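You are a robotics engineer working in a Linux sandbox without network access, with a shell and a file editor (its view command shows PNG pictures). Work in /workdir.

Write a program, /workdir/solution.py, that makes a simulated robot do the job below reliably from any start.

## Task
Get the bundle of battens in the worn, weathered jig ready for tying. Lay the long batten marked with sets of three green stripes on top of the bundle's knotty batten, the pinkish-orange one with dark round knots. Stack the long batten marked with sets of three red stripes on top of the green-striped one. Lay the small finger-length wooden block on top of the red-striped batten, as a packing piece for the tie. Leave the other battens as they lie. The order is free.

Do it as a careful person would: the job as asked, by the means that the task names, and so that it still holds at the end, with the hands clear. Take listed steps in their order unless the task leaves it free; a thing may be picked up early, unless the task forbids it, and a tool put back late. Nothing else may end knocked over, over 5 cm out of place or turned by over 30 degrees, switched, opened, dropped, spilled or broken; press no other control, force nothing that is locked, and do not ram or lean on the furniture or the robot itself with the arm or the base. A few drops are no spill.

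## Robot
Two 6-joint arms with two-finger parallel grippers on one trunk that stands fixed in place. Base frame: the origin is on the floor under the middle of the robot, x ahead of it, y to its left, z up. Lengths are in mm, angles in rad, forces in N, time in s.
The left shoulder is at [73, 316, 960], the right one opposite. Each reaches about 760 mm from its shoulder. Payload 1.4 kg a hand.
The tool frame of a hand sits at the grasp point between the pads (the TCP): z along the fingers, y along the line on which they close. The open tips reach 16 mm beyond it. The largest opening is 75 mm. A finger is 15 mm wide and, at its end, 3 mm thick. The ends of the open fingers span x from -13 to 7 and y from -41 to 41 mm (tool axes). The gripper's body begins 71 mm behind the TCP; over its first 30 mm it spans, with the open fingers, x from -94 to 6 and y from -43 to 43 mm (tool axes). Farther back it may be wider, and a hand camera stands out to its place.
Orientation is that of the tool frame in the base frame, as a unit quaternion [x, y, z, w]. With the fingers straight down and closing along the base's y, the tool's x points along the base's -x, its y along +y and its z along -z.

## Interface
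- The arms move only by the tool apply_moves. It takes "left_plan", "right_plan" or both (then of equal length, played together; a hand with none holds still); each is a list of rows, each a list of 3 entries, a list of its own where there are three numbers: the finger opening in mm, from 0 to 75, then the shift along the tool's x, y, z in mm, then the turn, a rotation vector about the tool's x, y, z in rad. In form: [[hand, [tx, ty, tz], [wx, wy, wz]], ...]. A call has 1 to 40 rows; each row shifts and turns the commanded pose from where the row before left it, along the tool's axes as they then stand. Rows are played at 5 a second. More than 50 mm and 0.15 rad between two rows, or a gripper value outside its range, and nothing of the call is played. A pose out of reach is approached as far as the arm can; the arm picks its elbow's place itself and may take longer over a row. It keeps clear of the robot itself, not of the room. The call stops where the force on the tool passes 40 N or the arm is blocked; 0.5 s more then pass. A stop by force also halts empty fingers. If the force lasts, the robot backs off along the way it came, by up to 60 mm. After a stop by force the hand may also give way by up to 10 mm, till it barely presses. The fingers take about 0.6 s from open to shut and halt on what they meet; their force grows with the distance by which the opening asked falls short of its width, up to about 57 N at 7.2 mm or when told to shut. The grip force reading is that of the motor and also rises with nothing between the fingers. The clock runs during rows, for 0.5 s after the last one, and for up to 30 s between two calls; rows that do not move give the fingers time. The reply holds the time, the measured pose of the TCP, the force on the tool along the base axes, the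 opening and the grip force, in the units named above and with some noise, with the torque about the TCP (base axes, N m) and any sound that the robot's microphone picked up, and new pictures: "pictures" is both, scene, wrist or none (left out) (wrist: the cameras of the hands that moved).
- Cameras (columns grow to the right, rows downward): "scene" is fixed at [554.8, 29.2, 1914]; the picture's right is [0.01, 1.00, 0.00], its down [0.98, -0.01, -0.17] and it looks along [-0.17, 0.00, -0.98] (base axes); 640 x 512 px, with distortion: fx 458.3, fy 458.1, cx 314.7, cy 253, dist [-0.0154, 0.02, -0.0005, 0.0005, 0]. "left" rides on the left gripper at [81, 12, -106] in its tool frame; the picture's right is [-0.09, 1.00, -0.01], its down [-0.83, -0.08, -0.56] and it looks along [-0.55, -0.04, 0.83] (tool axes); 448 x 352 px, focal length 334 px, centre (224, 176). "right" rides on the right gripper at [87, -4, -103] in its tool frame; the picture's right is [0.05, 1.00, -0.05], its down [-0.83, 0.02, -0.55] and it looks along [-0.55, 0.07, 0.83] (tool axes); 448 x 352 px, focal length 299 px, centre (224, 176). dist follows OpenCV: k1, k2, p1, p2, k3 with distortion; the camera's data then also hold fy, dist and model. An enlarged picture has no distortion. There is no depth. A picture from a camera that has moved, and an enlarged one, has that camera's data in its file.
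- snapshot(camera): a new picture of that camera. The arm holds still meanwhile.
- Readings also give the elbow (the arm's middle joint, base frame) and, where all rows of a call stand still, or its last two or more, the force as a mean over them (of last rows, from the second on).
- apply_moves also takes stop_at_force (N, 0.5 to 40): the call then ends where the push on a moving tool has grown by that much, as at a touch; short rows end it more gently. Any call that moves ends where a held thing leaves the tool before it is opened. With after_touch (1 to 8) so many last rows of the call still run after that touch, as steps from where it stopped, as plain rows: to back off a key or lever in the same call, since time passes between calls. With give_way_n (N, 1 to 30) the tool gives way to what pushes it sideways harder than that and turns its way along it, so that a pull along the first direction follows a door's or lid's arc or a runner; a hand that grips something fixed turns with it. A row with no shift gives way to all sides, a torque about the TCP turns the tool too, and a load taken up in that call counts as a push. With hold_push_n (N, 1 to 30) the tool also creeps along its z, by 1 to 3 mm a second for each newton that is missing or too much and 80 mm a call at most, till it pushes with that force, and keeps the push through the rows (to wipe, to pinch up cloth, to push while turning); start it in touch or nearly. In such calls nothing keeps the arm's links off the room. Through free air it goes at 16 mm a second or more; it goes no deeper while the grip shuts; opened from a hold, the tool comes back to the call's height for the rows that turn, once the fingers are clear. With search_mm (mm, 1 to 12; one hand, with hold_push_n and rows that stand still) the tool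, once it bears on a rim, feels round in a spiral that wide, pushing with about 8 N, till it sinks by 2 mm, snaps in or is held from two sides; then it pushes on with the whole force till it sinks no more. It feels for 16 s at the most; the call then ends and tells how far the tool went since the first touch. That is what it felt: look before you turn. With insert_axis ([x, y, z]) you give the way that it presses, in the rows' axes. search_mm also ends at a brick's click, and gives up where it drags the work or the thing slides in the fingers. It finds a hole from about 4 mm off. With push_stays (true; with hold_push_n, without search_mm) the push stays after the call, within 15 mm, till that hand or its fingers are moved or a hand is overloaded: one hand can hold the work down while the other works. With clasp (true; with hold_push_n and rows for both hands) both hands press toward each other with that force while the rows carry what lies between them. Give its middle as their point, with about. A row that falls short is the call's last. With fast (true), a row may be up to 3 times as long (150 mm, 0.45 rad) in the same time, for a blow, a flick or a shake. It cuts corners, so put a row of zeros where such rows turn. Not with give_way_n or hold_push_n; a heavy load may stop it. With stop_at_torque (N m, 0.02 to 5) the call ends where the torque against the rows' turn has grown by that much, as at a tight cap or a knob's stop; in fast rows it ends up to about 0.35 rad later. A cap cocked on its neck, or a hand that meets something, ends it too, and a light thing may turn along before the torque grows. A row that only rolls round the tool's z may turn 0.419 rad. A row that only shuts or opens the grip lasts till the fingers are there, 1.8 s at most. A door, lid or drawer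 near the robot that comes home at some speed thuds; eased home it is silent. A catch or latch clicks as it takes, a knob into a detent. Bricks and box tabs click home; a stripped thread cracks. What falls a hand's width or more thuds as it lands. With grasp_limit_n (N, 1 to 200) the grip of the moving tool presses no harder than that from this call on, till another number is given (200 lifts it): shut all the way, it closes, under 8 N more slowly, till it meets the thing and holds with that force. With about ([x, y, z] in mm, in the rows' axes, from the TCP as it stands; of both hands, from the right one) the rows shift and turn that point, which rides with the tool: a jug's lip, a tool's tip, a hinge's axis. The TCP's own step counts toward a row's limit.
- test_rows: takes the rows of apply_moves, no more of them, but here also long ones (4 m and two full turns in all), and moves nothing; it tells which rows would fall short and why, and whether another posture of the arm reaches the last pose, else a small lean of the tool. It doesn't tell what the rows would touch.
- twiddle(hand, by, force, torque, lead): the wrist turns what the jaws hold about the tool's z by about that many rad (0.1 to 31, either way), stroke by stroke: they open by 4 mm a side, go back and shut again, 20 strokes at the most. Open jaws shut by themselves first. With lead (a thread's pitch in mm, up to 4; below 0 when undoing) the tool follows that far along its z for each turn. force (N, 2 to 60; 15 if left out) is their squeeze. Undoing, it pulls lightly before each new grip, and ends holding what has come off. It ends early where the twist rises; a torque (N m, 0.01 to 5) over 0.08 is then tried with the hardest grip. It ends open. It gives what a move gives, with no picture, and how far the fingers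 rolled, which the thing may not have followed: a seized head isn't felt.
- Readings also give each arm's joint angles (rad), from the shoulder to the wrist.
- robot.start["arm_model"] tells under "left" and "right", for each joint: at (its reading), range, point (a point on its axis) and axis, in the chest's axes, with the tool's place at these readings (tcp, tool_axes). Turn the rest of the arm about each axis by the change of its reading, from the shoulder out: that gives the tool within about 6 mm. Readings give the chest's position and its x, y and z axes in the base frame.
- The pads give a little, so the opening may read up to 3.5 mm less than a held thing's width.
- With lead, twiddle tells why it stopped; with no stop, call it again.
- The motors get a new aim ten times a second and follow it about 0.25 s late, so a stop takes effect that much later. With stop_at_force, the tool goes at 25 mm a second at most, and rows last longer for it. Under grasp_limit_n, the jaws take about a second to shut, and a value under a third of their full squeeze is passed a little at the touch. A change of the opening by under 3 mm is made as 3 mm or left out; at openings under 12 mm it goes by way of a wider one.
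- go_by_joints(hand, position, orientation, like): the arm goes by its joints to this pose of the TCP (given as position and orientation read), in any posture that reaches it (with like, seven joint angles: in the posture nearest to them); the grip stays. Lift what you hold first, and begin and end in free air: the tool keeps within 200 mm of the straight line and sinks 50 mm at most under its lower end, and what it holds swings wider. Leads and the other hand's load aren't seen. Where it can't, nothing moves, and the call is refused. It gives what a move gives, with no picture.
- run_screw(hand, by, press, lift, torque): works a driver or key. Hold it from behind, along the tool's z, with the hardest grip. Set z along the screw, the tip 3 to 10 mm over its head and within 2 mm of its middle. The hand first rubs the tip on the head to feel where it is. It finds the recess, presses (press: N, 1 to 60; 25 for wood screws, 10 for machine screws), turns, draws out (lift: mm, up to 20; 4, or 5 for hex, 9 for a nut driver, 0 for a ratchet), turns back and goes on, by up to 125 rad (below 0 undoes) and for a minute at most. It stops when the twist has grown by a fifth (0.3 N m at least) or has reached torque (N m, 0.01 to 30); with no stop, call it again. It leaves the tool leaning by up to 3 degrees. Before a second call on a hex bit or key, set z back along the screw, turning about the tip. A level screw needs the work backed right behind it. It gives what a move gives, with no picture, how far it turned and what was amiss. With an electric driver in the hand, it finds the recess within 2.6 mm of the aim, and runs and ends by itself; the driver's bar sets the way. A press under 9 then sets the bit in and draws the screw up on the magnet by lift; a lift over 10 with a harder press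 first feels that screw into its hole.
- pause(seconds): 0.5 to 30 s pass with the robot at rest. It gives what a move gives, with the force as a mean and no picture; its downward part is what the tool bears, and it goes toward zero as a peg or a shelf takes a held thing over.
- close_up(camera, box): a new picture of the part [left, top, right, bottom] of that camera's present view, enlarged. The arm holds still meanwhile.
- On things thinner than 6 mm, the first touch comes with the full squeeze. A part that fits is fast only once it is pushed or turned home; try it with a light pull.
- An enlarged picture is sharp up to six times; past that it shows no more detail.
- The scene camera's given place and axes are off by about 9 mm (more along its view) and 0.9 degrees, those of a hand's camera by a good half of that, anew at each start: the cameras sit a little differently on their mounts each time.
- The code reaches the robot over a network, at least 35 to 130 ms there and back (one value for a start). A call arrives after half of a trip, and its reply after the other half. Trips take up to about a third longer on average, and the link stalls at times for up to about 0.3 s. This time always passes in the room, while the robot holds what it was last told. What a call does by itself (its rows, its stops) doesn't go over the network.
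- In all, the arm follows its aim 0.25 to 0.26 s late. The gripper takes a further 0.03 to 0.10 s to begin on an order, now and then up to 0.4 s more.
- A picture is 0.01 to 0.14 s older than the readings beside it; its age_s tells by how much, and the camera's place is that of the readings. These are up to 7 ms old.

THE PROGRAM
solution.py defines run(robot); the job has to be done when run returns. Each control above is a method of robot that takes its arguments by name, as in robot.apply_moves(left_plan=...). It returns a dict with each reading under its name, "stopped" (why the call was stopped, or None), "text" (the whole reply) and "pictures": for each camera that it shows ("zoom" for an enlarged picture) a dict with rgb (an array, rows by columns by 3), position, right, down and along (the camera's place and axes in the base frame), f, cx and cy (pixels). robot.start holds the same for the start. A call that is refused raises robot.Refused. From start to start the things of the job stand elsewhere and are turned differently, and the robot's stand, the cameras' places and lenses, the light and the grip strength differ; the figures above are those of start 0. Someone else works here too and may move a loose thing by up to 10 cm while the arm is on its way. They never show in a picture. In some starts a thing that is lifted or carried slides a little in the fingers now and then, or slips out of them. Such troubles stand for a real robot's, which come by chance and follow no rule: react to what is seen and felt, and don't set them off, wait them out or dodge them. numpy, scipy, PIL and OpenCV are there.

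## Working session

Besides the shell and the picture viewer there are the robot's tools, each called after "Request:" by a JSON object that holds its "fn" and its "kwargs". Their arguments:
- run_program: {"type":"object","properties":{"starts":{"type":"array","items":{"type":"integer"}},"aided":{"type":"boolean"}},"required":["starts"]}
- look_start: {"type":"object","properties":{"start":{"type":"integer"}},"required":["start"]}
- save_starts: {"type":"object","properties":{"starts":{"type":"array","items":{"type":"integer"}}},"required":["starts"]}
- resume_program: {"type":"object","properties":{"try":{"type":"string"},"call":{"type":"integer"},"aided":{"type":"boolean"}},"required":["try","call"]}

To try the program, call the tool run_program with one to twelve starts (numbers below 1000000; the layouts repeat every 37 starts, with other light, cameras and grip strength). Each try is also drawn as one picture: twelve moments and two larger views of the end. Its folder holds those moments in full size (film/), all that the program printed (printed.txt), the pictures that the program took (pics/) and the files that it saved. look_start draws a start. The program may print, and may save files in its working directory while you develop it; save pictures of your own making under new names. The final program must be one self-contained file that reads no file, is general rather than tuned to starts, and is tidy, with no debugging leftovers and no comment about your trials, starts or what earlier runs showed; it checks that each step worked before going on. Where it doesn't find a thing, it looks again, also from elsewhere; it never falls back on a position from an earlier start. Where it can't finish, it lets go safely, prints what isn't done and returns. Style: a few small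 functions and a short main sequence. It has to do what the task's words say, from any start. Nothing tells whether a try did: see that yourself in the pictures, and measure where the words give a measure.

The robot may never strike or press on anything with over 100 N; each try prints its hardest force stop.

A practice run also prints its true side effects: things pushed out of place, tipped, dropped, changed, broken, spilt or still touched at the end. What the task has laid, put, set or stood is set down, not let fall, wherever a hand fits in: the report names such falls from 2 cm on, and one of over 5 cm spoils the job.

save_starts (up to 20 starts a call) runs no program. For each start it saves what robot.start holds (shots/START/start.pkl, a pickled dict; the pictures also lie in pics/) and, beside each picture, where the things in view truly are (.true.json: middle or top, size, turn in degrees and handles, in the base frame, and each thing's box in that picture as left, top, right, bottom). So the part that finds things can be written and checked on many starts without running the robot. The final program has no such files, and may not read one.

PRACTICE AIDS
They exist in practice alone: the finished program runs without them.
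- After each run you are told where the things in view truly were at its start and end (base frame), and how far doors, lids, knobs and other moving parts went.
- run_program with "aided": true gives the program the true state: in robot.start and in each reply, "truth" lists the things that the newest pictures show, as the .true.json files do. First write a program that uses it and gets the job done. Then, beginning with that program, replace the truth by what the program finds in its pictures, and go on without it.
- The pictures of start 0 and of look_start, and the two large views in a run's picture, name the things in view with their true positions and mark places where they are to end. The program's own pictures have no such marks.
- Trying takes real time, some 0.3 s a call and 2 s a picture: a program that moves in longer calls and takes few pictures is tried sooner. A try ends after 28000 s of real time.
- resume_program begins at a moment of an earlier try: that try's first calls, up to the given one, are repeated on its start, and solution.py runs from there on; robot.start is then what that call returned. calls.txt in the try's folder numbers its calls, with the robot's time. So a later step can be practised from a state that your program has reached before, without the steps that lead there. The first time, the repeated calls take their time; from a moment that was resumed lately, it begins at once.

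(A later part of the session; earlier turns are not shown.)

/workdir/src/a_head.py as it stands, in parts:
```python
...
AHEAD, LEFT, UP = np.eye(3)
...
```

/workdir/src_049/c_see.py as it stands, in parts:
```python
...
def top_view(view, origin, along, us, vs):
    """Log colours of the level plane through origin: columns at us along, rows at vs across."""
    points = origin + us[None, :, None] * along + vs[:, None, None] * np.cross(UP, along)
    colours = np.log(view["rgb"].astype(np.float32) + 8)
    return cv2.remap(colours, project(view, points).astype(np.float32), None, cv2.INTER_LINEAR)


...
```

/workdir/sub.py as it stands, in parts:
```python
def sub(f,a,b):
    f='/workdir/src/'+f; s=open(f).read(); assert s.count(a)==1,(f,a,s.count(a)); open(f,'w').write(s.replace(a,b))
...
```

```bash
cd /workdir && cat src/d_batten.py
```

```text
def scene_view(robot, near, span):
    """The scene camera's enlarged picture of the surroundings of a point."""
    scene = robot.start["pictures"]["scene"]
    corners = project(scene, near + span * np.array([[1, 1, 0], [1, -1, 0], [-1, 1, 0], [-1, -1, 0]]))
    size = np.array(scene["rgb"].shape[1::-1])
    low = np.clip(corners.min(0), 0, size - 120)
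    box = np.r_[low, np.clip(corners.max(0), low + 120, size)]
    return robot.close_up(camera="scene", box=box.astype(int).tolist())["pictures"]["zoom"]


def search_views(hand, near, span):
    """Pictures of an area: the scene camera's, then the hand's from one place after another."""
    yield scene_view(hand.robot, near, span)
    for (ahead, pitch), aside in itertools.product(((380, -15), (500, -28)), (0, -0.6, 0.6)):
        pose = np.array([ahead, near[1] + aside * span, TRAVEL_HEIGHT]), tool_frame(-AHEAD, 0, pitch)
        if hand.command_for(*pose):
            move({hand: pose})
            yield hand.view()


def first_found(finds, what):
    """The first of the finds that is not None."""
    for found in finds:
        if found is not None:
            return found
    raise Failed(f"{what} was not found")


# ---------------------------------------------------------------- battens

def hover(hands, points, along, height, pitch=PITCH):
    """Hold open hands over points of a batten, set back so that their cameras see them."""
    offset = height * (UP + np.tan(np.radians(30 - pitch)) * along)
    reach(hands, [point + offset for point in points], along, pitch, opening=75)


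def search_batten(hands, colour, level):
    """A rough line through the two sets of stripes that are nearest to the hands."""
    park(hands)
    line, near = [], np.array([500.0, 400.0, level])
    for hand in hands:
        views = search_views(hand, near, SET_SPACING / 2)
        line.append(first_found((find_stripes(view, colour, near, -LEFT, SET_SPACING / 2) for view in views),
                                f"the {colour}-striped batten"))
        near = line[0] - SET_SPACING * LEFT
    stand_by(hands)
    return np.array(line)


def sight_stripes(hand, colour, near, along):
    """The batten's top at the stripes, its direction and the picture; from here, or else from elsewhere."""
    for aside in (None, 0, 50, -50):
        if aside is not None:
            hover([hand], [near + 40 * along + aside * np.cross(UP, along)], along, 100)
        shot = hand.shoot()
        found = read_stripes(hand.view(shot), colour, near, along)
        if found:
            return *found, shot
    raise Failed(f"the {hand.side} hand does not see the {colour} stripes")


def measure_batten(hands, colour, line, heights):
    """The line through a batten's stripes, looked at from these heights in turn."""
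    for height in heights:
        along, _ = axes_of(line)
        hover(hands, line, along, height)
        line = np.array([sight_stripes(hand, colour, point, along)[0] for hand, point in zip(hands, line)])
    return line


def calibrate_cameras(hands, line):
    """Correct each camera's place by its own fingertips, which show dark against the bundle."""
    along, across = axes_of(line)
    backdrops = []
    for aside in (-75, -50, 20, 45):
        hover(hands, line + aside * across - 50 * along, along, 50)
        views = [hand.view() for hand in hands]
        backdrops.append([view["rgb"][..., 0] for view in views])
    for hand, view, backdrop in zip(hands, views, np.max(backdrops, 0).astype(np.float32)):
        tips = hand.tip + hand.turn.apply([[5, -39.5, 0], [5, 39.5, 0]])
        seen = [find_fingertip(backdrop, guess) for guess in project(view, tips)]
        fit = optimize.least_squares(lambda offset: np.ravel(project(view, tips - offset) - seen), np.zeros(3))
        print('cal', hand.side, hand.turn.inv().apply(fit.x), fit.fun)  # DBG
        if np.abs(fit.fun).max() < 4:
            hand.lens += hand.turn.inv().apply(fit.x)


def outer_stripes(view, pixels):
    """Where the outer stripes of a level set lie, if they show at these two pixels."""
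    rays = np.c_[(pixels - [view["cx"], view["cy"]]) / view["f"], [1, 1]] @ [view[axis] for axis in AXES]
    rays /= -rays[:, 2:]
    return view["position"] + rays * 2 * STRIPE_PITCH / np.linalg.norm(rays[1] - rays[0])


def calibrate_wrists(hands, line):
    """Find the wrists' offsets with which all views of the green batten agree on where it lies."""
    along, _ = axes_of(line)
    sightings = {hand: [] for hand in hands}
    for pitch, height in itertools.product((-PITCH, PITCH), (100, 45)):
        hover(hands, line, along, height, pitch)
        for hand, point in zip(hands, line):
            spot, direction, shot = sight_stripes(hand, "green", point, along)
            sightings[hand].append((shot, project(hand.view(shot), spot + np.outer([-1, 1], STRIPE_PITCH * direction))))

    def misfit(offsets):
        hands[0].offsets[4:], hands[1].offsets[4:] = np.split(offsets, 2)
        ends = np.array([[outer_stripes(hand.view(shot), pixels) for shot, pixels in sightings[hand]]
                         for hand in hands])
        middles = ends.mean((1, 2))
        skews = np.diff(ends, axis=2) @ axes_of(middles)[1]
        return np.r_[np.ravel(ends.mean(2) - middles[:, None]), 2 * skews.ravel(), 20 * offsets]

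    offsets = optimize.least_squares(misfit, np.zeros(6), loss="soft_l1").x
    print('twist', np.degrees(offsets), np.abs(misfit(offsets)).max().round(1), misfit(offsets).std().round(1))  # DBG
    if misfit(offsets).std() > 3:
        misfit(np.zeros(6))
        raise Failed("the views of the green-striped batten do not agree")


def knot_search(hand, point, along):
    """What the hand finds of the knotty batten from one place over the bundle after another."""
    for back, aside in itertools.product((-60, 40, 110), (-45, 0, 45)):
        hover([hand], [point + back * along + aside * np.cross(UP, along)], along, 80)
        yield read_knotty(hand.view(), point - THICK * UP, along, back)


def find_knotty(hands, green):
    """The line of the knotty batten beside the green one's, measured from close above it."""
    along, _ = axes_of(green)
    line = np.array([first_found(knot_search(hand, point, along), "a knot") for hand, point in zip(hands, green)])
    print('knots', (line - green) @ np.c_[axes_of(green)])  # DBG
    for span in (14, 5):
        hover(hands, line, along, 42)
        for hand, point in zip(hands, line):
            view = hand.view()
            found = read_knotty(view, point, along)
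            point[:] = find_edges(view, point, along, span)[0] if found is None else found
        print('knotty', line.ravel())  # DBG
    return line


def take_batten(hands, line):
    """Slide the fingers down on both sides of a batten, no wider open than it needs, and grip.

    The more upright hand shuts first: one that leans far could roll the batten over on to its side.
    """
    goals = poses_for(hands, line - THICK / 2 * UP, axes_of(line)[0])
    leans = {hand: abs(tilts_of(turn)[0]) for hand, (_, turn) in goals.items()}
    slant = min(max(leans.values()) / 3, 8)
    for depth, speed, tolerance in ((-THICK - slant, 15, 1.5), (GRIP_DEPTH - THICK / 2, 8, 2.0)):
        move({hand: (middle + depth * turn.apply(UP), turn) for hand, (middle, turn) in goals.items()},
             opening=WIDTH + slant + 12, speed=speed)
        settle(hands, tolerance)
    for hand in sorted(hands, key=leans.get):
        grip(hand)


def carry_batten(hands, target):
    """Lift the held batten, carry it over the target line and set it down there."""
    along, _ = axes_of(target)
    start = np.array([hand.tip for hand in hands])
    rest = target + (THICK - GRIP_DEPTH) * UP
    lengthwise = (rest - start) @ along
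    rest -= np.outer(lengthwise - lengthwise.mean(), along)
    lift = max((rest - start)[:, 2].mean(), 0) + 18
    for hand, load in zip(hands, (BATTEN_WEIGHT, 0.0)):  # the left hand holds the middle
        hand.relax()
        hand.load = load
    for points, speed, tolerance in ((start + lift * UP, 10, 4), (rest + 18 * UP, 12, 2), (rest + 7 * UP, 4, 0.9)):
        reach(hands, points, along, speed=speed)
        settle(hands, tolerance)
        check_hold(hands)
    print('twist lean', np.degrees((hands[0].turn.inv() * hands[1].turn).as_rotvec()))  # DBG
    set_down(hands)
    reach(hands, rest - 35 * hands[0].turn.apply(UP), along, speed=10)


def survey(hands):
    """Calibrate the hands and give the line of the knotty batten."""
    green = measure_batten(hands, "green", search_batten(hands, "green", TRAVEL_HEIGHT - 100), (95,))
    calibrate_cameras(hands, green)
    calibrate_wrists(hands, measure_batten(hands, "green", green, (60,)))
    return find_knotty(hands, measure_batten(hands, "green", green, (70, 45)))


def lay_batten(hands, colour, target):
    """Find a batten and lay it on the target line until it is seen to lie there. Gives its line."""
    _, across = axes_of(target)
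    line = measure_batten(hands, colour, search_batten(hands, colour, target[:, 2].mean()), (80, 45))
    aim = target.copy()
    for _ in range(ATTEMPTS):
        aside, above = ((line - target - THICK * UP) @ np.c_[across, UP]).T
        print('error', colour, aside, above)  # DBG
        if np.abs(aside).max() < 3 and np.abs(above).max() < 9:
            return line
        if np.abs(aside).max() < 10:
            aim -= np.outer(aside / 2, across)
        take_batten(hands, line)
        print('gaps', [hand.gap for hand in hands])  # DBG
        carry_batten(hands, aim)
        line = measure_batten(hands, colour, aim + THICK * UP, (45,))
    raise Failed(f"the {colour}-striped batten does not lie in its place")
```

```bash
cd /workdir && cat src/e_block.py src/f_main.py src/z_dev.py; cat sub.py; cat lg.sh mv.sh
```

```text
# ---------------------------------------------------------------- block

class Jig:
    """The bundle as the right hand measures it. Local axes: along, across and up from the bench under its end."""

    BOXES = np.array([[[-900, -17, 60], [-3, 82, 104]], [[-900, -17, 104], [-10, 17, 148]]])  # bundle, new layers

    def __init__(self, hand, knotty):
        self.along, self.across = axes_of(knotty)
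        self.axes = np.array([self.along, self.across, UP])
        self.origin = knotty[1] + SET_TO_END * self.along - self.BOXES[0, 1, 2] * UP
        turn = tool_frame(-self.across, 0, PITCH)
        self.aloft = within_reach(hand, self.at([110, 35, 180]), turn) - 15 * AHEAD, turn  # room to turn either way

    def at(self, local):
        return self.origin + local @ self.axes

    def local(self, points):
        return (points - self.origin) @ self.axes.T

    def clearance(self, points):
        """The least distance of these points from the bundle; below zero if one is inside it."""
        local = self.local(points)[..., None, :]
        beyond = np.maximum(self.BOXES[:, 0] - local, local - self.BOXES[:, 1])
        return (np.linalg.norm(beyond.clip(0), axis=-1) + beyond.max(-1).clip(None, 0)).min()

    def hides(self, points, eye):
        """Whether the bundle is in the way from the eye to each of the points, or nearly."""
        eye, rays = self.local(eye), (points - eye) @ self.axes.T
        crossings = np.sort((self.BOXES + [[-5], [5]] - eye) / (rays[..., None, None, :] + 1e-9), axis=-2)
        return (crossings[..., 0, :].max(-1) < crossings[..., 1, :].min(-1)).any(-1)


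def find_block(view, jig):
    """Middle on the bench, direction and length of the sharpest wood-coloured patch that may be (part of) the block."""
    us, vs = np.arange(-240, 560.0), np.arange(-170, 340.0)
    grid = np.stack(np.broadcast_arrays(us, vs[:, None], 0), -1)
    faces = []
    for level in (0, THICK):  # the block fills its footprint on the level of both its bottom and its top
        colours = np.logaddexp(top_view(view, jig.origin + level * UP, jig.along, us, vs), 3.5)
        wood = colours[..., 0] - colours[..., 2]
        faces.append(np.where(jig.hides(jig.at(grid) + level * UP, view["position"]), np.median(wood), wood))
    wood = cv2.GaussianBlur(np.minimum(*faces), (0, 0), 2)
    slope = np.hypot(*np.gradient(wood))
    best, found = 4.0, None
    for level in np.arange(0.1, wood.max(), 0.04):
        for outline in cv2.findContours(np.uint8(wood > level), cv2.RETR_EXTERNAL, cv2.CHAIN_APPROX_NONE)[0]:
            (column, row), size, angle = cv2.minAreaRect(outline)
            score = np.percentile(slope[outline[:, 0, 1], outline[:, 0, 0]], 25) * 2 * sum(size)
            if score > best and 18 < min(size) < WIDTH + 12 and max(size) < BLOCK_LENGTH + 14 and vs[0] + row > -68:
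                direction = turned(jig.along, angle + 90 * (size[1] > size[0]))
                best, found = score, (jig.at([us[0] + column, vs[0] + row, 0]), direction, max(size))
    return found


@functools.lru_cache
def gripper_points(opening):
    """Points all round the fingers, the body and the camera, in tool axes from the fingertips."""
    points = [(x, y, -back) for x, back in ((40, 135), (70, 130), (87, 119), (104, 108)) for y in (-23, 0, 23)]
    for back in np.arange(0, 200, 5.8):
        side = opening / 2 + np.interp(back, [0, 20, 66], [3, 5, 22]) if back < 86 else 43
        rear, front = np.interp(back, [0, 50, 70], [-5, -55, -94]), 105 if back > 110 else 6
        points += itertools.product(np.linspace(rear, 6, 10), (-side, side), [-back])
        points += itertools.product((rear, front), np.linspace(-0.55, 0.55, 5) * side, [-back])
    return np.array(points)


def within_reach(hand, point, turn):
    """The point, drawn toward the robot until the hand gets there; None if it never does."""
    points = (point - nearer * AHEAD for nearer in range(0, 240, 10))
    return next((point for point in points if hand.command_for(point + 3 * AHEAD, turn)), None)


def choose_way(hand, jig, options, room, cargo=np.zeros((1, 3))):
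    """Of options (cost, opening, turn, path), the best that is within reach and has this much room beside the bundle.

    Gives its opening, turn and way, or None. The way leads along the bundle, in along the fingers, and on by the path.
    """
    ranked = []
    for cost, opening, turn, path in options:
        shape = np.r_[turn.apply(gripper_points(opening)), cargo]
        clearance = jig.clearance(path[0] + shape)
        if clearance > room and jig.local(path)[:, 2].min() + shape[:, 2].min() > -4:
            ranked.append((cost + max(16 - clearance, 0) / 3, opening, turn, path, shape))
    for _, opening, turn, path, shape in sorted(ranked, key=lambda option: option[0]):
        back = path[0] - 45 * turn.apply(UP)
        if not all(hand.command_for(stop + 3 * AHEAD, turn) for stop in (path[0], back)):
            continue
        for run_in in range(0, 200, 25):
            way = [within_reach(hand, stop, turn) for stop in (back + run_in * jig.along, back, *path)]
            if any(stop is None for stop in way) or np.linalg.norm(way[-1] - path[-1]) > 55:
                break
            tips, tilts = between(jig.aloft, (way[0], turn), 12)
            swing = np.array([tip + tilt.apply(shape) for tip, tilt in zip(tips, tilts * turn.inv())])
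            slide = np.linspace(way[:-1], way[1:], 8)[..., None, :] + shape
            if jig.clearance(swing) > 20 and jig.clearance(slide) > room:
                print(f'way{opening}', (jig.axes @ (way[-1] - path[0])).round()[:2], round(_, 1), round(jig.clearance(path[0] + shape)), run_in, jig.local(path[0]).round(), 'hlp', (Rotation.from_matrix(jig.axes) * turn * Rotation.from_euler('x', np.pi)).as_euler('ZXY', degrees=True).round() * [1, 1, -1], 'low', jig.local(swing)[..., 2].min().round())  # DBG
                return opening, turn, way
    return None


def follow(hand, turn, way, **how):
    for point in way:
        move({hand: (point, turn)}, **how)


def withdraw(hand, jig, way=()):
    """Take the hand back this way, or else up, to its place over the free bench."""
    if way:
        follow(hand, hand.goal[1], way[-2::-1])
    else:
        rise(hand, jig.aloft[0][2])
    move({hand: jig.aloft})


def plan_look(hand, jig, near):
    """The way to see a spot from close above, or from beyond the bundle's end if it is by or under that; or None."""
    u, v, _ = jig.local(near)
    tucked = u < 70 and v < 160
    options = []
    for skew, lean, pitch in itertools.product((0, -20, 45), (0, 10, 20), (-20, -32, -45)):
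        turn = tool_frame(turned(jig.along if tucked else -jig.across, skew), lean, pitch)
        point = jig.at([72, v, 40]) if tucked else near + THICK * UP + turn.apply([25, 0, -70])
        options.append(((abs(skew) + lean - pitch) / 5, 75, turn, [point]))
    return choose_way(hand, jig, options, 8)


def inspect_block(hand, jig, near):
    """The block as seen from close to this spot, or None."""
    move({hand: jig.aloft})
    for _ in range(3):
        look = plan_look(hand, jig, near)
        if look is None:
            break
        opening, turn, way = look
        follow(hand, turn, way, opening=opening)
        found = find_block(hand.view(), jig)
        print('block', *(found and (jig.local(found[0])[:2], np.degrees(np.arctan2(*(jig.axes @ found[1])[1::-1])).round(), round(found[2])) or ()))  # DBG
        withdraw(hand, jig, way)
        if found is None or np.linalg.norm(found[0] - near) < 30 and found[2] > 45:
            return found
        near = found[0]
    return None


def block_guesses(hand, jig, near):
    """Where to look for the block: where it should be, wherever it seems to show from afar, then under the bundle."""
    if near is not None:
        yield near
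    park([hand])
    sightings = (find_block(view, jig) for view in search_views(hand, jig.at([150, 90, 0]), 300))
    yield from (found[0] for found in sightings if found)
    yield from jig.at([[-40, 0, 0], [-40, 70, 0]])


def plan_grasp(hand, jig, middle, direction):
    """The way to grip the block across its middle, or None."""
    options = []
    for sense, skew, lean, pitch in itertools.product((1, -1), (0, -15, 15), (0, -10, 10), (-40, -28, -15, 0, 15)):
        turn = tool_frame(turned(sense * direction, skew), lean, pitch)
        cost = abs(skew) / 20 + abs(lean) / 10 + abs(pitch - PITCH) / 25
        options.append((cost, BLOCK_OPENING, turn, [middle + (THICK - GRIP_DEPTH) * UP]))
    outline = itertools.product(np.linspace(-0.5, 0.5, 8) * BLOCK_LENGTH, (-WIDTH / 2, WIDTH / 2), (0, GRIP_DEPTH))
    return choose_way(hand, jig, options, 9, np.array(list(outline)) @ [direction, np.cross(UP, direction), UP])


def way_out(jig, point, first, then):
    """A path that begins at one height over a point, goes to another, out past the bundle and to the free bench."""
    u, v, _ = jig.local(point)
    return jig.at([[u, v, first], [u, v, then], [max(u, 30), v, then], FREE_SPOT + then * UP])


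def pinches(jig, middle, outward, length):
    """Options that take the block by its outer end, both fingers past its corners by a bite, and pull it out."""
    for skew, lean, pitch in itertools.product(range(-36, 37, 6), (-10, 0, 10), (26, 32, 36, 40)):
        inward = turned(-outward, skew)
        turn, aside = tool_frame(inward, lean, pitch), np.cross(UP, inward)
        height = max(-turn.apply(gripper_points(75))[:, 2].min(), 7)
        for bite, offset in itertools.product(range(8, 33, 3), (0, -6, 6)):
            point = middle + length / 2 * outward + (bite + abs(skew) / 4) * inward + (offset - skew / 3) * aside
            cost = ((32 - bite) / 8) ** 2 + (skew / 28) ** 2 + (lean / 12) ** 2 + abs(offset) / 4
            yield cost, 75, turn, way_out(jig, point, height, height + 4)


def strokes(jig, middle, outward, length):
    """Options for the shut fingertips: drag the block out by its top, or else push it some way by its inner end."""
    for heading, lean, pitch in itertools.product(range(-210, 31, 15), range(-60, 61, 12), range(-30, 31, 15)):
        turn, tilt = tool_frame(turned(jig.along, heading), lean, pitch), (lean / 40) ** 2 + (pitch / 40) ** 2
        for offset in (18 - length / 2, 0, length / 2 - 18) if tilt < 1 else ():  # only the very tips have grip
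            point = middle + offset * outward - 4 * jig.along
            yield tilt + abs(offset) / 20, 0, turn, way_out(jig, point, THICK + 9, THICK - PRESS_DEPTH)
        for push in (22, 40) if jig.local(middle)[1] > FREE_SPOT[1] else ():
            path = middle + np.outer(np.array([-14, push, -14]) - length / 2, outward) + 8 * jig.along + 12 * UP
            yield 12 + tilt / 2 - push / 15, 0, turn, np.vstack([path, path[0] + 70 * jig.along + 25 * UP])


def draw_out(hand, jig, middle, direction, length):
    """Pull, drag or push the block toward the free bench."""
    block = middle, direction * np.copysign(1, direction @ jig.along), length
    options = [*pinches(jig, *block), *strokes(jig, *block)]
    opening, turn, way = first_found((choose_way(hand, jig, options, room) for room in (1, -3)), "a way to the block")
    follow(hand, turn, way[:2], opening=opening, speed=25)
    follow(hand, turn, way[2:3], speed=6)
    settle([hand], 2, rounds=1)  # the hand may be touching the bundle, which it must not push
    hand.view()  # DBG
    if opening:
        grip(hand)
        print('pinched', hand.gap)  # DBG
    follow(hand, turn, way[3:], speed=8)
    if opening:
        set_down([hand])
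    hand.view()  # DBG
    hand.relax()
    withdraw(hand, jig)


def close_on(hand, point, turn):
    """Slide the open fingers down beside the block and grip it."""
    for back, speed in ((30, 25), (0, 8)):
        move({hand: (point - back * turn.apply(UP), turn)}, opening=BLOCK_OPENING, speed=speed)
        settle([hand], 2)
    hand.view()  # DBG
    grip(hand)
    hand.relax()
    print('gap', hand.gap)  # DBG


def take_block(hand, jig, turn, way):
    """Go to the block, look that it is still there, grip it and lift it."""
    move({hand: jig.aloft}, opening=75)
    follow(hand, turn, way[:2])
    found = find_block(hand.view(), jig)
    error = (found[0] - way[2]) * [1, 1, 0] if found else np.inf
    print('relook', error, found and found[2])  # DBG
    if np.linalg.norm(error) > 20:
        raise Failed("the block is no longer where it was")
    sideways = turn.apply(LEFT) * [1, 1, 0]
    close_on(hand, way[2] + error @ sideways * sideways, turn)
    withdraw(hand, jig, way)


def carry_block(hand, point, heading, pitch):
    """Set the held block down along a batten: the fingertips at this point, the hand pitched as it took it."""
    for height, speed, tolerance in ((20, 25, 2), (7, 4, 0.9)):
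        check_hold([hand])
        reach([hand], [point + height * UP], heading, pitch, speed=speed)
        settle([hand], tolerance)
    check_hold([hand])
    hand.view()  # DBG
    set_down([hand])
    reach([hand], [hand.tip - 40 * hand.turn.apply(UP)], heading, pitch, speed=10)


def find_seat(hand, near, heading):
    """The middle of the red stripes near this point, as seen from above; None if they are covered."""
    for height in (50, 80):
        hover([hand], [near], heading, height)
        found = read_stripes(hand.view(), "red", near, heading)
        if found:
            print('seat', hand.side, found[0] - near)  # DBG
            return found[0]
    return None


def lay_block(hands, jig, red):
    """Draw the block out until it can be gripped, and lay it on the nearest red stripes until it covers them."""
    hand, seat, along, near = hands[1], red[1], axes_of(red)[0], None
    park(hands)
    for _ in range(2 * ATTEMPTS):
        seat = find_seat(hand, seat, along)
        if seat is None:
            return
        block = first_found((inspect_block(hand, jig, guess) for guess in block_guesses(hand, jig, near)), "the block")
        grasp = plan_grasp(hand, jig, *block[:2])
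        near = None if grasp else jig.at(FREE_SPOT)
        if grasp:
            _, turn, way = grasp
            take_block(hand, jig, turn, way)
            carry_block(hand, seat + (THICK - GRIP_DEPTH) * UP, along, tilts_of(turn)[1])
        else:
            draw_out(hand, jig, *block)
    raise Failed("the block does not lie on the red-striped batten")


@contextlib.contextmanager
def past_post(hand, line):
    """Take the left hand round the jig's tall post to the right end of a line, and back afterwards. Gives its pitch."""
    along, across = axes_of(line)
    pitch = np.interp(line[1] @ LEFT, [-150, -40], [-35, -17])  # the farther it reaches over, the flatter it lies
    detour = line + np.outer([120, -40], along) + 60 * across
    stops = np.array([line[0], *detour, line[1]]) + 45 * UP
    route = [{hand: (stop, frame_for(hand, stop, -along, pitch))} for stop in stops]
    for goal in route:
        move(goal, opening=0)
    try:
        yield pitch
    finally:
        move(route.pop(), speed=10)
        for goal in reversed(route):
            move(goal, opening=0, speed=25)


def sight_handover(hands, red):
    """Where the left hand finds the stripes that the right hand will lay the block on; None if it cannot get there."""
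    park(hands)
    with contextlib.suppress(Failed), past_post(hands[0], red):
        return find_seat(hands[0], red[1], -axes_of(red)[0])
    return None


def centre_block(hands, seat, handover):
    """With the left hand, move the block from the handover on to its seat, turning round so as to lay it square."""
    hand, line, middle = hands[0], np.array([seat, handover]), handover + THICK / 2 * UP
    along, across = axes_of(line)
    park(hands)
    with past_post(hand, line) as pitch:
        close_on(hand, middle, frame_for(hand, middle, -along, pitch))
        height = (hand.tip - handover) @ UP
    for heading in (-across, along):
        reach([hand], [hand.goal[0]], heading, pitch, speed=25)
    carry_block(hand, seat + SET_TO_MIDDLE * along + height * UP, along, pitch)


def place_block(hands, jig, red, handover):
    """Bring the block from hand to hand until it covers the stripes in the middle of the red batten."""
    for _ in range(ATTEMPTS):
        park(hands)
        seat = find_seat(hands[0], red[0], axes_of(red)[0])
        if seat is None:
            return
        lay_block(hands, jig, red)
        if handover is None:
            print("The block lies near the red-striped batten's end, where the left hand cannot take it on.")
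            return
        centre_block(hands, seat, handover)
    raise Failed("the block does not stay on the red-striped batten")


# ---------------------------------------------------------------- job

def persist(step, hands, *details):
    """Do a step; after a mishap begin it anew. Every step first lets go safely and parks the hands."""
    for _ in range(ATTEMPTS):
        try:
            return step(hands, *details)
        except Failed as mishap:
            print(f"{step.__name__}: {mishap}")
    raise Failed(f"{step.__name__} was given up")


def run(robot):
    hands = Hand(robot, "left"), Hand(robot, "right")
    undone = ["green-striped batten on the knotty one", "red-striped batten on the green one", "block on the red one"]
    try:
        knotty = persist(survey, hands)
        green = persist(lay_batten, hands, "green", knotty)
        undone.pop(0)
        red = persist(lay_batten, hands, "red", green)
        undone.pop(0)
        handover = persist(sight_handover, hands, red)
        persist(place_block, hands, Jig(hands[1], knotty), red, handover)
    except Failed:
        print("Not done:", "; ".join(undone))
    with contextlib.suppress(Failed):
        persist(park, hands)
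# ---- development harness
import pickle, traceback
np.set_printoptions(precision=1, suppress=True, linewidth=200)
_run = run; _move = move; _view = Hand.view; VIEWS = []; _scene = scene_view
_shoot = Hand.shoot
def _v(self):
    v = _shoot(self); VIEWS.append(dict(self.view(v), side=self.side, tip=self.tip, turn=self.turn.as_quat(), gap=self.gap)); print('view', len(VIEWS) - 1, self.side); return v
Hand.shoot = _v
def scene_view(*a):
    v = _scene(*a); VIEWS.append(dict(v, side='scene')); print('view', len(VIEWS) - 1, 'scene'); return v
def move(goals, **k):
    import sys
    f = sys._getframe(1); names = []
    while f and f.f_code.co_name != 'run': names.append(f.f_code.co_name); f = f.f_back
    try: _move(goals, **k)
    finally:
        print('  mv', '<'.join(names[:3]), *[f"| {h.side[0]} {goals[h][0].round()} e{h.tip - goals[h][0]} r{np.degrees((h.turn * goals[h][1].inv()).as_rotvec())} t{h.trim[:3].round()} ln{np.degrees(np.arcsin(goals[h][1].as_matrix()[2, 1])):.0f} g{h.gap}" for h in goals])
def run(robot):
    import io, contextlib
    out = io.StringIO()
    try:
        with contextlib.redirect_stdout(out): _run(robot)
    except Exception: out.write(traceback.format_exc()); print('EXC', traceback.format_exc()[-100:])
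    open('log.txt', 'w').write(out.getvalue()); pickle.dump(VIEWS, open('views.pkl', 'wb'))

BLOCK_ONLY = False
if BLOCK_ONLY:
    def _run(robot):
        hands = Hand(robot, "left"), Hand(robot, "right"); hand = hands[1]
        jig = Jig(hand, persist(survey, hands)); park(hands); near = None
        for _ in range(4):
            block = first_found((inspect_block(hand, jig, guess) for guess in block_guesses(hand, jig, near)), "the block")
            if plan_grasp(hand, jig, *block[:2]): break
            draw_out(hand, jig, *block); near = jig.at(FREE_SPOT)
def sub(f,a,b):
    f='/workdir/src/'+f; s=open(f).read(); assert s.count(a)==1,(f,a,s.count(a)); open(f,'w').write(s.replace(a,b))
def setdef(f,name,text):
    "replace top-level def name by text (may hold several defs, or be empty)"
    import re
    f='/workdir/src/'+f; s=open(f).read(); a=s.index(f'def {name}(');  b=s.index('\n\n\n',a)+3
    open(f,'w').write(s[:a]+(text.strip('\n')+'\n\n\n' if text else '')+s[b:])
#!/bin/bash
# lg.sh RUN [starts]: short log
r=$1; shift
ds="$@"; [ -z "$ds" ] && ds=$(ls -d runs/${r}_start* | sed 's/.*start//' | sort -n)
for s in $ds; do echo "== $s: $(sed 's/  mv .*//' runs/${r}_start$s/log.txt | grep -vE "^(${X:-cal|twist|knot}| |$)" | awk '/^view/{v=$2;next}{printf "%s:%s; ", v, substr($0,1,170)}' | tr -s ' ' | sed 's/error //g; s/ False//g')" | cut -c1-${N:-700}; done
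#!/bin/bash
# mv.sh RUN START pattern k before after
f=runs/${1}_start$2/log.txt; n=$(grep -n "$3" $f | sed -n ${4}p | cut -d: -f1)
sed -n "$((n-$5)),$((n+$6))p" $f | grep -vE "^view|park<|stand_by|hover<" | sed 's/<lay_batten//; s/  mv //; s/ r\[[^]]*\]//g; s/<persist//; s/\.\([] ]\)/\1/g' | tr -s ' ' | cut -c1-220
```

```bash
cd /workdir && cat > ed.py <<'EOF'
from sub import *
sub('e_block.py','''def find_block(view, jig):
    """Middle on the bench, direction and length of the sharpest wood-coloured patch that may be (part of) the block."""
''','''def find_patch(view, jig, tint):
    """Middle on the bench, direction and length of the sharpest patch of this tint that may be (part of) the block."""
''')
sub('e_block.py','''        colours = np.logaddexp(top_view(view, jig.origin + level * UP, jig.along, us, vs), 3.5)
        wood = colours[..., 0] - colours[..., 2]
''','''        wood = np.logaddexp(top_view(view, jig.origin + level * UP, jig.along, us, vs), 3.5) @ tint
''')
sub('e_block.py','''    return found


@functools.lru_cache''','''    return found


def find_block(view, jig):
    """The block as a patch that is more red than blue or, against a brown ground, more red than green; or None."""
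    return find_patch(view, jig, (1, 0, -1)) or find_patch(view, jig, (2, -2, 0))


@functools.lru_cache''')
EOF
python ed.py && ./build.sh && cat tc1.py
```

```text
1019 solution.py
import pickle,numpy as np
from multiprocessing import Pool
from solution import *
np.set_printoptions(precision=0,suppress=True,linewidth=200)
B=pickle.load(open('bviews.pkl','rb'))
def mkjig(kn):
    j=Jig.__new__(Jig); j.along,j.across=axes_of(kn); j.axes=np.array([j.along,j.across,UP]); j.origin=kn[1]+SET_TO_END*j.along-104*UP; return j
def fb(view,jig,w):
    us, vs = np.arange(-240, 560.0), np.arange(-170, 340.0)
    grid = np.stack(np.broadcast_arrays(us, vs[:, None], 0), -1)
    faces = []
    for level in (0, THICK):
        colours = np.logaddexp(top_view(view, jig.origin + level * UP, jig.along, us, vs), 3.5)
        wood = colours @ np.float32(w)
        faces.append(np.where(jig.hides(jig.at(grid) + level * UP, view["position"]), np.median(wood), wood))
    wood = cv2.GaussianBlur(np.minimum(*faces), (0, 0), 2)
    slope = np.hypot(*np.gradient(wood))
    best, found = 2.0, np.full(5,np.nan)
    for level in np.arange(0.1, wood.max(), 0.04):
        for outline in cv2.findContours(np.uint8(wood > level), cv2.RETR_EXTERNAL, cv2.CHAIN_APPROX_NONE)[0]:
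            (column, row), size, angle = cv2.minAreaRect(outline)
            score = np.percentile(slope[outline[:, 0, 1], outline[:, 0, 0]], 25) * 2 * sum(size)
            if score > best and 18 < min(size) < WIDTH + 12 and max(size) < BLOCK_LENGTH + 14 and vs[0] + row > -68:
                best, found = score, np.array([us[0] + column, vs[0] + row,(angle + 90 * (size[1] > size[0]))%180,max(size),score])
    return found
W=[(1,0,-1),(2,-2,0),(3,-4,1)]
def f(b):
    j=mkjig(b[3]); return np.array([fb(b[4],j,w) for w in W])
if __name__=='__main__':
    with Pool(8) as P: O=P.map(f,B)
    pickle.dump(O,open('bres.pkl','wb'))
    for b,o in zip(B,O):
        d=np.abs(o[0]-o[1]); d[2]=min(d[2],180-d[2])
        if not (d[:4]<[5,5,6,9]).all() or not o[0,4]>5: print(b[:3],*o)
    O=np.array(O); print(np.nanmedian(O[:,:,4],0))
```

Request:
{"fn": "run_program", "kwargs": {"starts": [354,391,364,368,351,324,310,329]}}

```text
start 354: the program ran to its end; ended at 361 s after 233 calls; force stops 0; side effects: none; picture: runs/050_start354/film.png
truly, at the start (base frame, mm): green-marked batten middle [525.0, 460.0, 889.0], turned -87.0 degrees; knotty batten middle [457.0, 444.0, 867.0], turned -88.0 degrees; red-marked batten middle [632.0, 495.0, 845.0], turned -84.0 degrees; short batten end middle [542.0, -304.0, 785.0], turned 55.0 degrees; wooden batten middle [457.0, 448.0, 845.0], turned -88.0 degrees; wooden batten middle [490.0, 449.0, 867.0], turned -88.0 degrees; wooden batten middle [522.0, 461.0, 867.0], turned -88.0 degrees; wooden batten middle [523.0, 443.0, 845.0], turned -88.0 degrees
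truly, at the end (base frame, mm): green-marked batten middle [459.0, 459.0, 889.0], turned -88.0 degrees; knotty batten middle [457.0, 444.0, 867.0], turned -88.0 degrees; red-marked batten middle [461.0, 458.0, 911.0], turned -88.0 degrees; short batten end middle [462.0, 459.0, 933.0], turned -89.0 degrees; wooden batten middle [457.0, 448.0, 845.0], turned -88.0 degrees; wooden batten middle [489.0, 449.0, 867.0], turned -88.0 degrees; wooden batten middle [490.0, 445.0, 845.0], turned -88.0 degrees; wooden batten middle [521.0, 461.0, 867.0], turned -88.0 degrees; wooden batten middle [522.0, 443.0, 845.0], turned -88.0 degrees

start 391: the program ran to its end; ended at 480 s after 293 calls; force stops 1, the hardest at 51 N; side effects: batten was pushed out of place; picture: runs/050_start391/film.png
truly, at the start (base frame, mm): green-marked batten middle [525.0, 460.0, 881.0], turned -87.0 degrees; knotty batten middle [457.0, 444.0, 859.0], turned -88.0 degrees; red-marked batten middle [632.0, 495.0, 837.0], turned -84.0 degrees; short batten end middle [542.0, -304.0, 777.0], turned 55.0 degrees; wooden batten middle [457.0, 448.0, 837.0], turned -88.0 degrees; wooden batten middle [490.0, 449.0, 859.0], turned -88.0 degrees; wooden batten middle [490.0, 445.0, 837.0], turned -88.0 degrees; wooden batten middle [522.0, 461.0, 859.0], turned -88.0 degrees; wooden batten middle [523.0, 443.0, 837.0], turned -88.0 degrees
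truly, at the end (base frame, mm): green-marked batten middle [453.0, 458.0, 881.0], turned -88.0 degrees; knotty batten middle [452.0, 443.0, 859.0], turned -88.0 degrees; red-marked batten middle [456.0, 459.0, 903.0], turned -88.0 degrees; short batten end middle [542.0, -304.0, 777.0], turned 55.0 degrees; wooden batten middle [456.0, 448.0, 837.0], turned -88.0 degrees; wooden batten middle [484.0, 448.0, 859.0], turned -88.0 degrees; wooden batten middle [488.0, 445.0, 837.0], turned -88.0 degrees; wooden batten middle [515.0, 459.0, 864.0], turned -88.0 degrees; wooden batten middle [520.0, 442.0, 837.0], turned -88.0 degrees

start 364: the program ran to its end; ended at 441 s after 260 calls; force stops 0; side effects: none; picture: runs/050_start364/film.png
truly, at the start (base frame, mm): green-marked batten middle [471.0, 453.0, 892.0], turned -85.0 degrees; knotty batten middle [404.0, 434.0, 870.0], turned -85.0 degrees; red-marked batten middle [569.0, 537.0, 848.0], turned -82.0 degrees; short batten end middle [533.0, -157.0, 788.0], turned -49.0 degrees; wooden batten middle [404.0, 438.0, 848.0], turned -85.0 degrees; wooden batten middle [437.0, 440.0, 870.0], turned -85.0 degrees; wooden batten middle [468.0, 454.0, 870.0], turned -85.0 degrees; wooden batten middle [470.0, 436.0, 848.0], turned -85.0 degrees
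truly, at the end (base frame, mm): green-marked batten middle [406.0, 448.0, 892.0], turned -86.0 degrees; knotty batten middle [404.0, 434.0, 870.0], turned -85.0 degrees; red-marked batten middle [408.0, 445.0, 914.0], turned -86.0 degrees; short batten end middle [405.0, 449.0, 936.0], turned 94.0 degrees; wooden batten middle [404.0, 438.0, 848.0], turned -85.0 degrees; wooden batten middle [437.0, 440.0, 870.0], turned -85.0 degrees; wooden batten middle [437.0, 437.0, 848.0], turned -85.0 degrees; wooden batten middle [476.0, 458.0, 870.0], turned -84.0 degrees; wooden batten middle [478.0, 440.0, 848.0], turned -84.0 degrees

start 368: the program ran to its end; ended at 585 s after 361 calls; force stops 0; side effects: none; picture: runs/050_start368/film.png
truly, at the start (base frame, mm): green-marked batten middle [565.0, 368.0, 884.0], turned -96.0 degrees; knotty batten middle [495.0, 362.0, 862.0], turned -97.0 degrees; red-marked batten middle [697.0, 378.0, 840.0], turned -101.0 degrees; short batten end middle [418.0, -215.0, 780.0], turned 42.0 degrees; wooden batten middle [496.0, 366.0, 840.0], turned -97.0 degrees; wooden batten middle [528.0, 362.0, 862.0], turned -97.0 degrees; wooden batten middle [528.0, 359.0, 840.0], turned -97.0 degrees; wooden batten middle [562.0, 370.0, 862.0], turned -97.0 degrees; wooden batten middle [560.0, 351.0, 840.0], turned -97.0 degrees
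truly, at the end (base frame, mm): green-marked batten middle [497.0, 377.0, 884.0], turned -97.0 degrees; knotty batten middle [495.0, 362.0, 862.0], turned -97.0 degrees; red-marked batten middle [495.0, 375.0, 906.0], turned -96.0 degrees; short batten end middle [496.0, 374.0, 928.0], turned -96.0 degrees; wooden batten middle [496.0, 366.0, 840.0], turned -97.0 degrees; wooden batten middle [528.0, 362.0, 862.0], turned -97.0 degrees; wooden batten middle [562.0, 370.0, 862.0], turned -97.0 degrees

start 351: the program ran to its end; ended at 497 s after 296 calls; force stops 0; side effects: none; picture: runs/050_start351/film.png
truly, at the start (base frame, mm): green-marked batten middle [539.0, 417.0, 887.0], turned -90.0 degrees; knotty batten middle [471.0, 404.0, 865.0], turned -91.0 degrees; red-marked batten middle [630.0, 445.0, 843.0], turned -90.0 degrees; short batten end middle [426.0, -171.0, 783.0], turned -130.0 degrees; wooden batten middle [471.0, 408.0, 843.0], turned -91.0 degrees; wooden batten middle [503.0, 407.0, 865.0], turned -91.0 degrees; wooden batten middle [503.0, 404.0, 843.0], turned -91.0 degrees; wooden batten middle [536.0, 418.0, 865.0], turned -91.0 degrees; wooden batten middle [536.0, 400.0, 843.0], turned -91.0 degrees
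truly, at the end (base frame, mm): green-marked batten middle [470.0, 421.0, 887.0], turned -91.0 degrees; knotty batten middle [471.0, 404.0, 865.0], turned -91.0 degrees; red-marked batten middle [471.0, 421.0, 909.0], turned -91.0 degrees; short batten end middle [470.0, 421.0, 931.0], turned 91.0 degrees; wooden batten middle [471.0, 408.0, 843.0], turned -91.0 degrees; wooden batten middle [503.0, 407.0, 865.0], turned -91.0 degrees; wooden batten middle [503.0, 404.0, 843.0], turned -91.0 degrees; wooden batten middle [536.0, 418.0, 865.0], turned -91.0 degrees; wooden batten middle [536.0, 400.0, 843.0], turned -91.0 degrees

start 324: the program ran to its end; ended at 334 s after 224 calls; force stops 0; side effects: none; picture: runs/050_start324/film.png
truly, at the start (base frame, mm): green-marked batten middle [487.0, 426.0, 893.0], turned -85.0 degrees; knotty batten middle [420.0, 407.0, 871.0], turned -86.0 degrees; red-marked batten middle [625.0, 359.0, 849.0], turned -87.0 degrees; short batten end middle [641.0, -288.0, 789.0], turned 179.0 degrees; wooden batten middle [420.0, 411.0, 849.0], turned -86.0 degrees; wooden batten middle [452.0, 414.0, 871.0], turned -86.0 degrees; wooden batten middle [453.0, 410.0, 849.0], turned -86.0 degrees; wooden batten middle [484.0, 428.0, 871.0], turned -86.0 degrees; wooden batten middle [486.0, 409.0, 849.0], turned -86.0 degrees
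truly, at the end (base frame, mm): green-marked batten middle [420.0, 425.0, 893.0], turned -86.0 degrees; knotty batten middle [420.0, 407.0, 871.0], turned -86.0 degrees; red-marked batten middle [421.0, 424.0, 915.0], turned -86.0 degrees; short batten end middle [420.0, 426.0, 937.0], turned 96.0 degrees; wooden batten middle [420.0, 411.0, 849.0], turned -86.0 degrees; wooden batten middle [452.0, 414.0, 871.0], turned -86.0 degrees; wooden batten middle [453.0, 410.0, 849.0], turned -86.0 degrees; wooden batten middle [484.0, 428.0, 871.0], turned -86.0 degrees; wooden batten middle [486.0, 409.0, 849.0], turned -86.0 degrees

start 310: the program ran to its end; ended at 406 s after 256 calls; force stops 0; side effects: none; picture: runs/050_start310/film.png
truly, at the start (base frame, mm): green-marked batten middle [505.0, 460.0, 889.0], turned -89.0 degrees; knotty batten middle [436.0, 446.0, 867.0], turned -90.0 degrees; red-marked batten middle [585.0, 493.0, 845.0], turned -87.0 degrees; short batten end middle [486.0, -172.0, 785.0], turned 53.0 degrees; wooden batten middle [436.0, 450.0, 845.0], turned -90.0 degrees; wooden batten middle [469.0, 450.0, 867.0], turned -90.0 degrees; wooden batten middle [469.0, 447.0, 845.0], turned -90.0 degrees; wooden batten middle [502.0, 461.0, 867.0], turned -90.0 degrees; wooden batten middle [502.0, 443.0, 845.0], turned -90.0 degrees
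truly, at the end (base frame, mm): green-marked batten middle [436.0, 461.0, 889.0], turned -90.0 degrees; knotty batten middle [436.0, 446.0, 867.0], turned -90.0 degrees; red-marked batten middle [438.0, 460.0, 911.0], turned -90.0 degrees; short batten end middle [441.0, 461.0, 933.0], turned -89.0 degrees; wooden batten middle [436.0, 450.0, 845.0], turned -90.0 degrees; wooden batten middle [469.0, 450.0, 867.0], turned -90.0 degrees; wooden batten middle [469.0, 447.0, 845.0], turned -90.0 degrees; wooden batten middle [502.0, 461.0, 867.0], turned -90.0 degrees; wooden batten middle [502.0, 443.0, 845.0], turned -90.0 degrees

start 329: the program ran to its end; ended at 389 s after 262 calls; force stops 0; side effects: none; picture: runs/050_start329/film.png
truly, at the start (base frame, mm): green-marked batten middle [507.0, 407.0, 884.0], turned -89.0 degrees; knotty batten middle [439.0, 393.0, 862.0], turned -89.0 degrees; red-marked batten middle [608.0, 403.0, 840.0], turned -87.0 degrees; short batten end middle [491.0, -417.0, 780.0], turned 121.0 degrees; wooden batten middle [439.0, 397.0, 840.0], turned -89.0 degrees; wooden batten middle [472.0, 397.0, 862.0], turned -89.0 degrees; wooden batten middle [472.0, 393.0, 840.0], turned -89.0 degrees; wooden batten middle [505.0, 409.0, 862.0], turned -89.0 degrees; wooden batten middle [505.0, 390.0, 840.0], turned -89.0 degrees
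truly, at the end (base frame, mm): green-marked batten middle [437.0, 409.0, 884.0], turned -89.0 degrees; knotty batten middle [439.0, 393.0, 862.0], turned -89.0 degrees; red-marked batten middle [441.0, 408.0, 906.0], turned -90.0 degrees; short batten end middle [440.0, 408.0, 928.0], turned 91.0 degrees; wooden batten middle [439.0, 397.0, 840.0], turned -89.0 degrees; wooden batten middle [472.0, 397.0, 862.0], turned -89.0 degrees; wooden batten middle [472.0, 393.0, 840.0], turned -89.0 degrees; wooden batten middle [505.0, 409.0, 862.0], turned -89.0 degrees; wooden batten middle [505.0, 390.0, 840.0], turned -89.0 degrees
```

```bash
cd /workdir && X='cal|knot|gap |way|seat|block|relook' N=1200 ./lg.sh 050
```

```text
== 310: 21:twist [-0.2 -0.2 -1.4 1.6 1.1 3.6] 2.2 0.8; 37:green [66.8 70.6] [-0.3 -0.2]; 37:gaps [32.0, 32.0]; 37:twist lean [-0.1 0.2 -0.7]; 39:green [-1.5 -2.4] [-0.1 0.6]; 45:red [147.7 175.1] [-65.4 -67.9]; 45:gaps [37.1, 37.4]; 45:twist lean [-0.8 1.5 -1. ]; 47:red [2.6 1. ] [-0.6 -0.7]; 54:pinched 30.9; 
== 324: 21:twist [-1.1 -1.9 -2. 3.4 -0.5 2.5] 3.1 0.8; 37:green [66.1 72.3] [-0.3 -0.4]; 37:gaps [31.9, 32.2]; 37:twist lean [-1.3 0.6 -0.5]; 39:green [-1. -0.5] [-0.3 0.1]; 45:red [202.3 190.3] [-64.7 -67.7]; 45:gaps [32.6, 32.9]; 45:twist lean [-1.7 1.2 -0.2]; 47:red [ 1. -1.5] [-0.5 -0.6]; 
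== 329: 21:twist [ 0.7 -2.6 -1.9 -0.9 0.4 1.1] 1.9 0.8; 37:green [65.8 72. ] [ 0.1 -0.2]; 37:gaps [31.8, 32.0]; 37:twist lean [-0.9 0.3 -0.6]; 39:green [-3. -2.9] [0.9 1. ]; 39:gaps [31.8, 31.8]; 39:twist lean [-0.7 0.1 -0.2]; 41:green [0.5 0. ] [0.8 1. ]; 47:red [165.8 183. ] [-67.4 -68.9]; 47:gaps [36.4, 31.8]; 47:twist lean [-2.2 1.8 -0.8]; 49:red [-3. -3.6] [-1. -0.5]; 49:gaps [31.8, 32.0]; 49:twist lean [-0.6 -0.1 -0.7]; 51:red [ 0.5 -1.8] [-0.7 -0.8]; 
== 351: 21:twist [-0.2 0. -3.1 3.7 -0.8 -3.3] 3.0 0.9; 37:green [65.5 79. ] [-0.5 0.1]; 37:gaps [31.9, 31.9]; 37:twist lean [-0.3 -0.2 -0.7]; 39:green [-3. -2.5] [ 0.4 -0.7]; 39:gaps [31.9, 31.9]; 39:twist lean [-0. 0.4 -0.9]; 41:green [1. 0.7] [ 0.5 -0.8]; 47:red [153.5 173.4] [-65.5 -62.7]; 47:gaps [31.9, 32.2]; 47:twist lean [-1.2 0.5 -1. ]; 49:red [-3. -0.] [-0.5 -0.1]; 60:pinched 31.1; 
== 354: 21:twist [-2.1 1.8 -1.1 -2.3 -1.1 -2. ] 2.0 0.8; 37:green [65.4 72.1] [-0. -0.7]; 37:gaps [31.9, 31.9]; 37:twist lean [-1.2 -0.1 0.2]; 39:green [1.5 0. ] [-0.2 0.3]; 45:red [174.2 207. ] [-62.8 -65.5]; 45:gaps [37.5, 37.8]; 45:twist lean [-0.1 0.5 0.1]; 47:red [1.5 0. ] [-0.3 -0.9]; 
== 364: 21:twist [ 2.2 -0.7 2.2 0.2 -0.2 -1.2] 1.9 0.8; 37:green [65.8 72.2] [-0.9 -0.6]; 37:gaps [31.7, 32.2]; 37:twist lean [-1.4 0.4 -0.4]; 39:green [ 1.1 -1.4] [-0.6 1.5]; 45:red [169.4 199.5] [-65.3 -69.8]; 45:gaps [33.0, 37.7]; 45:twist lean [-1.5 2. -0.7]; 47:red [ 2.5 -1.5] [-0.1 -1.3]; 53:pinched 32.5; 
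== 368: 21:twist [ 0.3 0.5 1.1 -0.1 -0.6 1.3] 1.6 0.7; 37:green [66. 72.1] [ 0.2 -0.2]; 37:gaps [31.9, 31.9]; 37:twist lean [-0.3 0.3 -0.8]; 39:green [-2. -1.] [1.5 0.9]; 45:red [199. 157.4] [-65.9 -68. ]; 45:gaps [35.1, 31.8]; 45:lay_batten: a hand is held up; 51:red [213.1 176.3] [-65.3 -67.9]; 51:gaps [38.2, 35.8]; 51:twist lean [-0.5 -1. -1.1]; 53:red [-1. -0.5] [-1.2 -1.1]; 65:place_block: the block was not found; 
== 391: 21:twist [-1.6 1.9 -1.2 -2.2 -0.7 -2.4] 2.7 0.9; 37:green [65.2 70.8] [-0.6 0.2]; 37:gaps [31.9, 31.9]; 37:twist lean [-0.9 -0. -0.1]; 39:green [-1. -0.] [0.1 1.2]; 45:red [176.8 205.9] [-64.3 -65.9]; 45:lay_batten: the fingers do not hold it; 51:red [176.4 227.5] [-64.4 -66.2]; 51:stopped in row 2 (right hand): the held thing left the tool; the commanded pose is now the measured one; 51:lay_batten: a move was stopped: stopped in row 2 (right hand): the held thing left the tool; the commanded pose is now the measured one; 51:resync left [-1.2 -3.8 9.1]; 57:red [171. 231.] [-64.7 -67. ]; 57:gaps [36.1, 37.5]; 57:lay_batten: a place is out of reach; 63:red [175.1 224.6] [-64.6 -65.5]; 63:stopped in row 2 (right hand): the force on the tool passed its limit at 51 N (the readings are from after the stop); the commanded pose is now the measured one; 63:lay_batten: a move was stopped: stopped in row 2 (right hand): the force on the tool passed its limit at 51 N (the readings are from after the stop); the commanded pose i; 63:resync right [ 3.7 -2. -12. ]; 69:red [168.4 229.2] [-64.4 -66.1]; 69:gaps [37.2, 33.6]; 69:stopped in row 7 (right hand): the held thing left the tool; the 
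```

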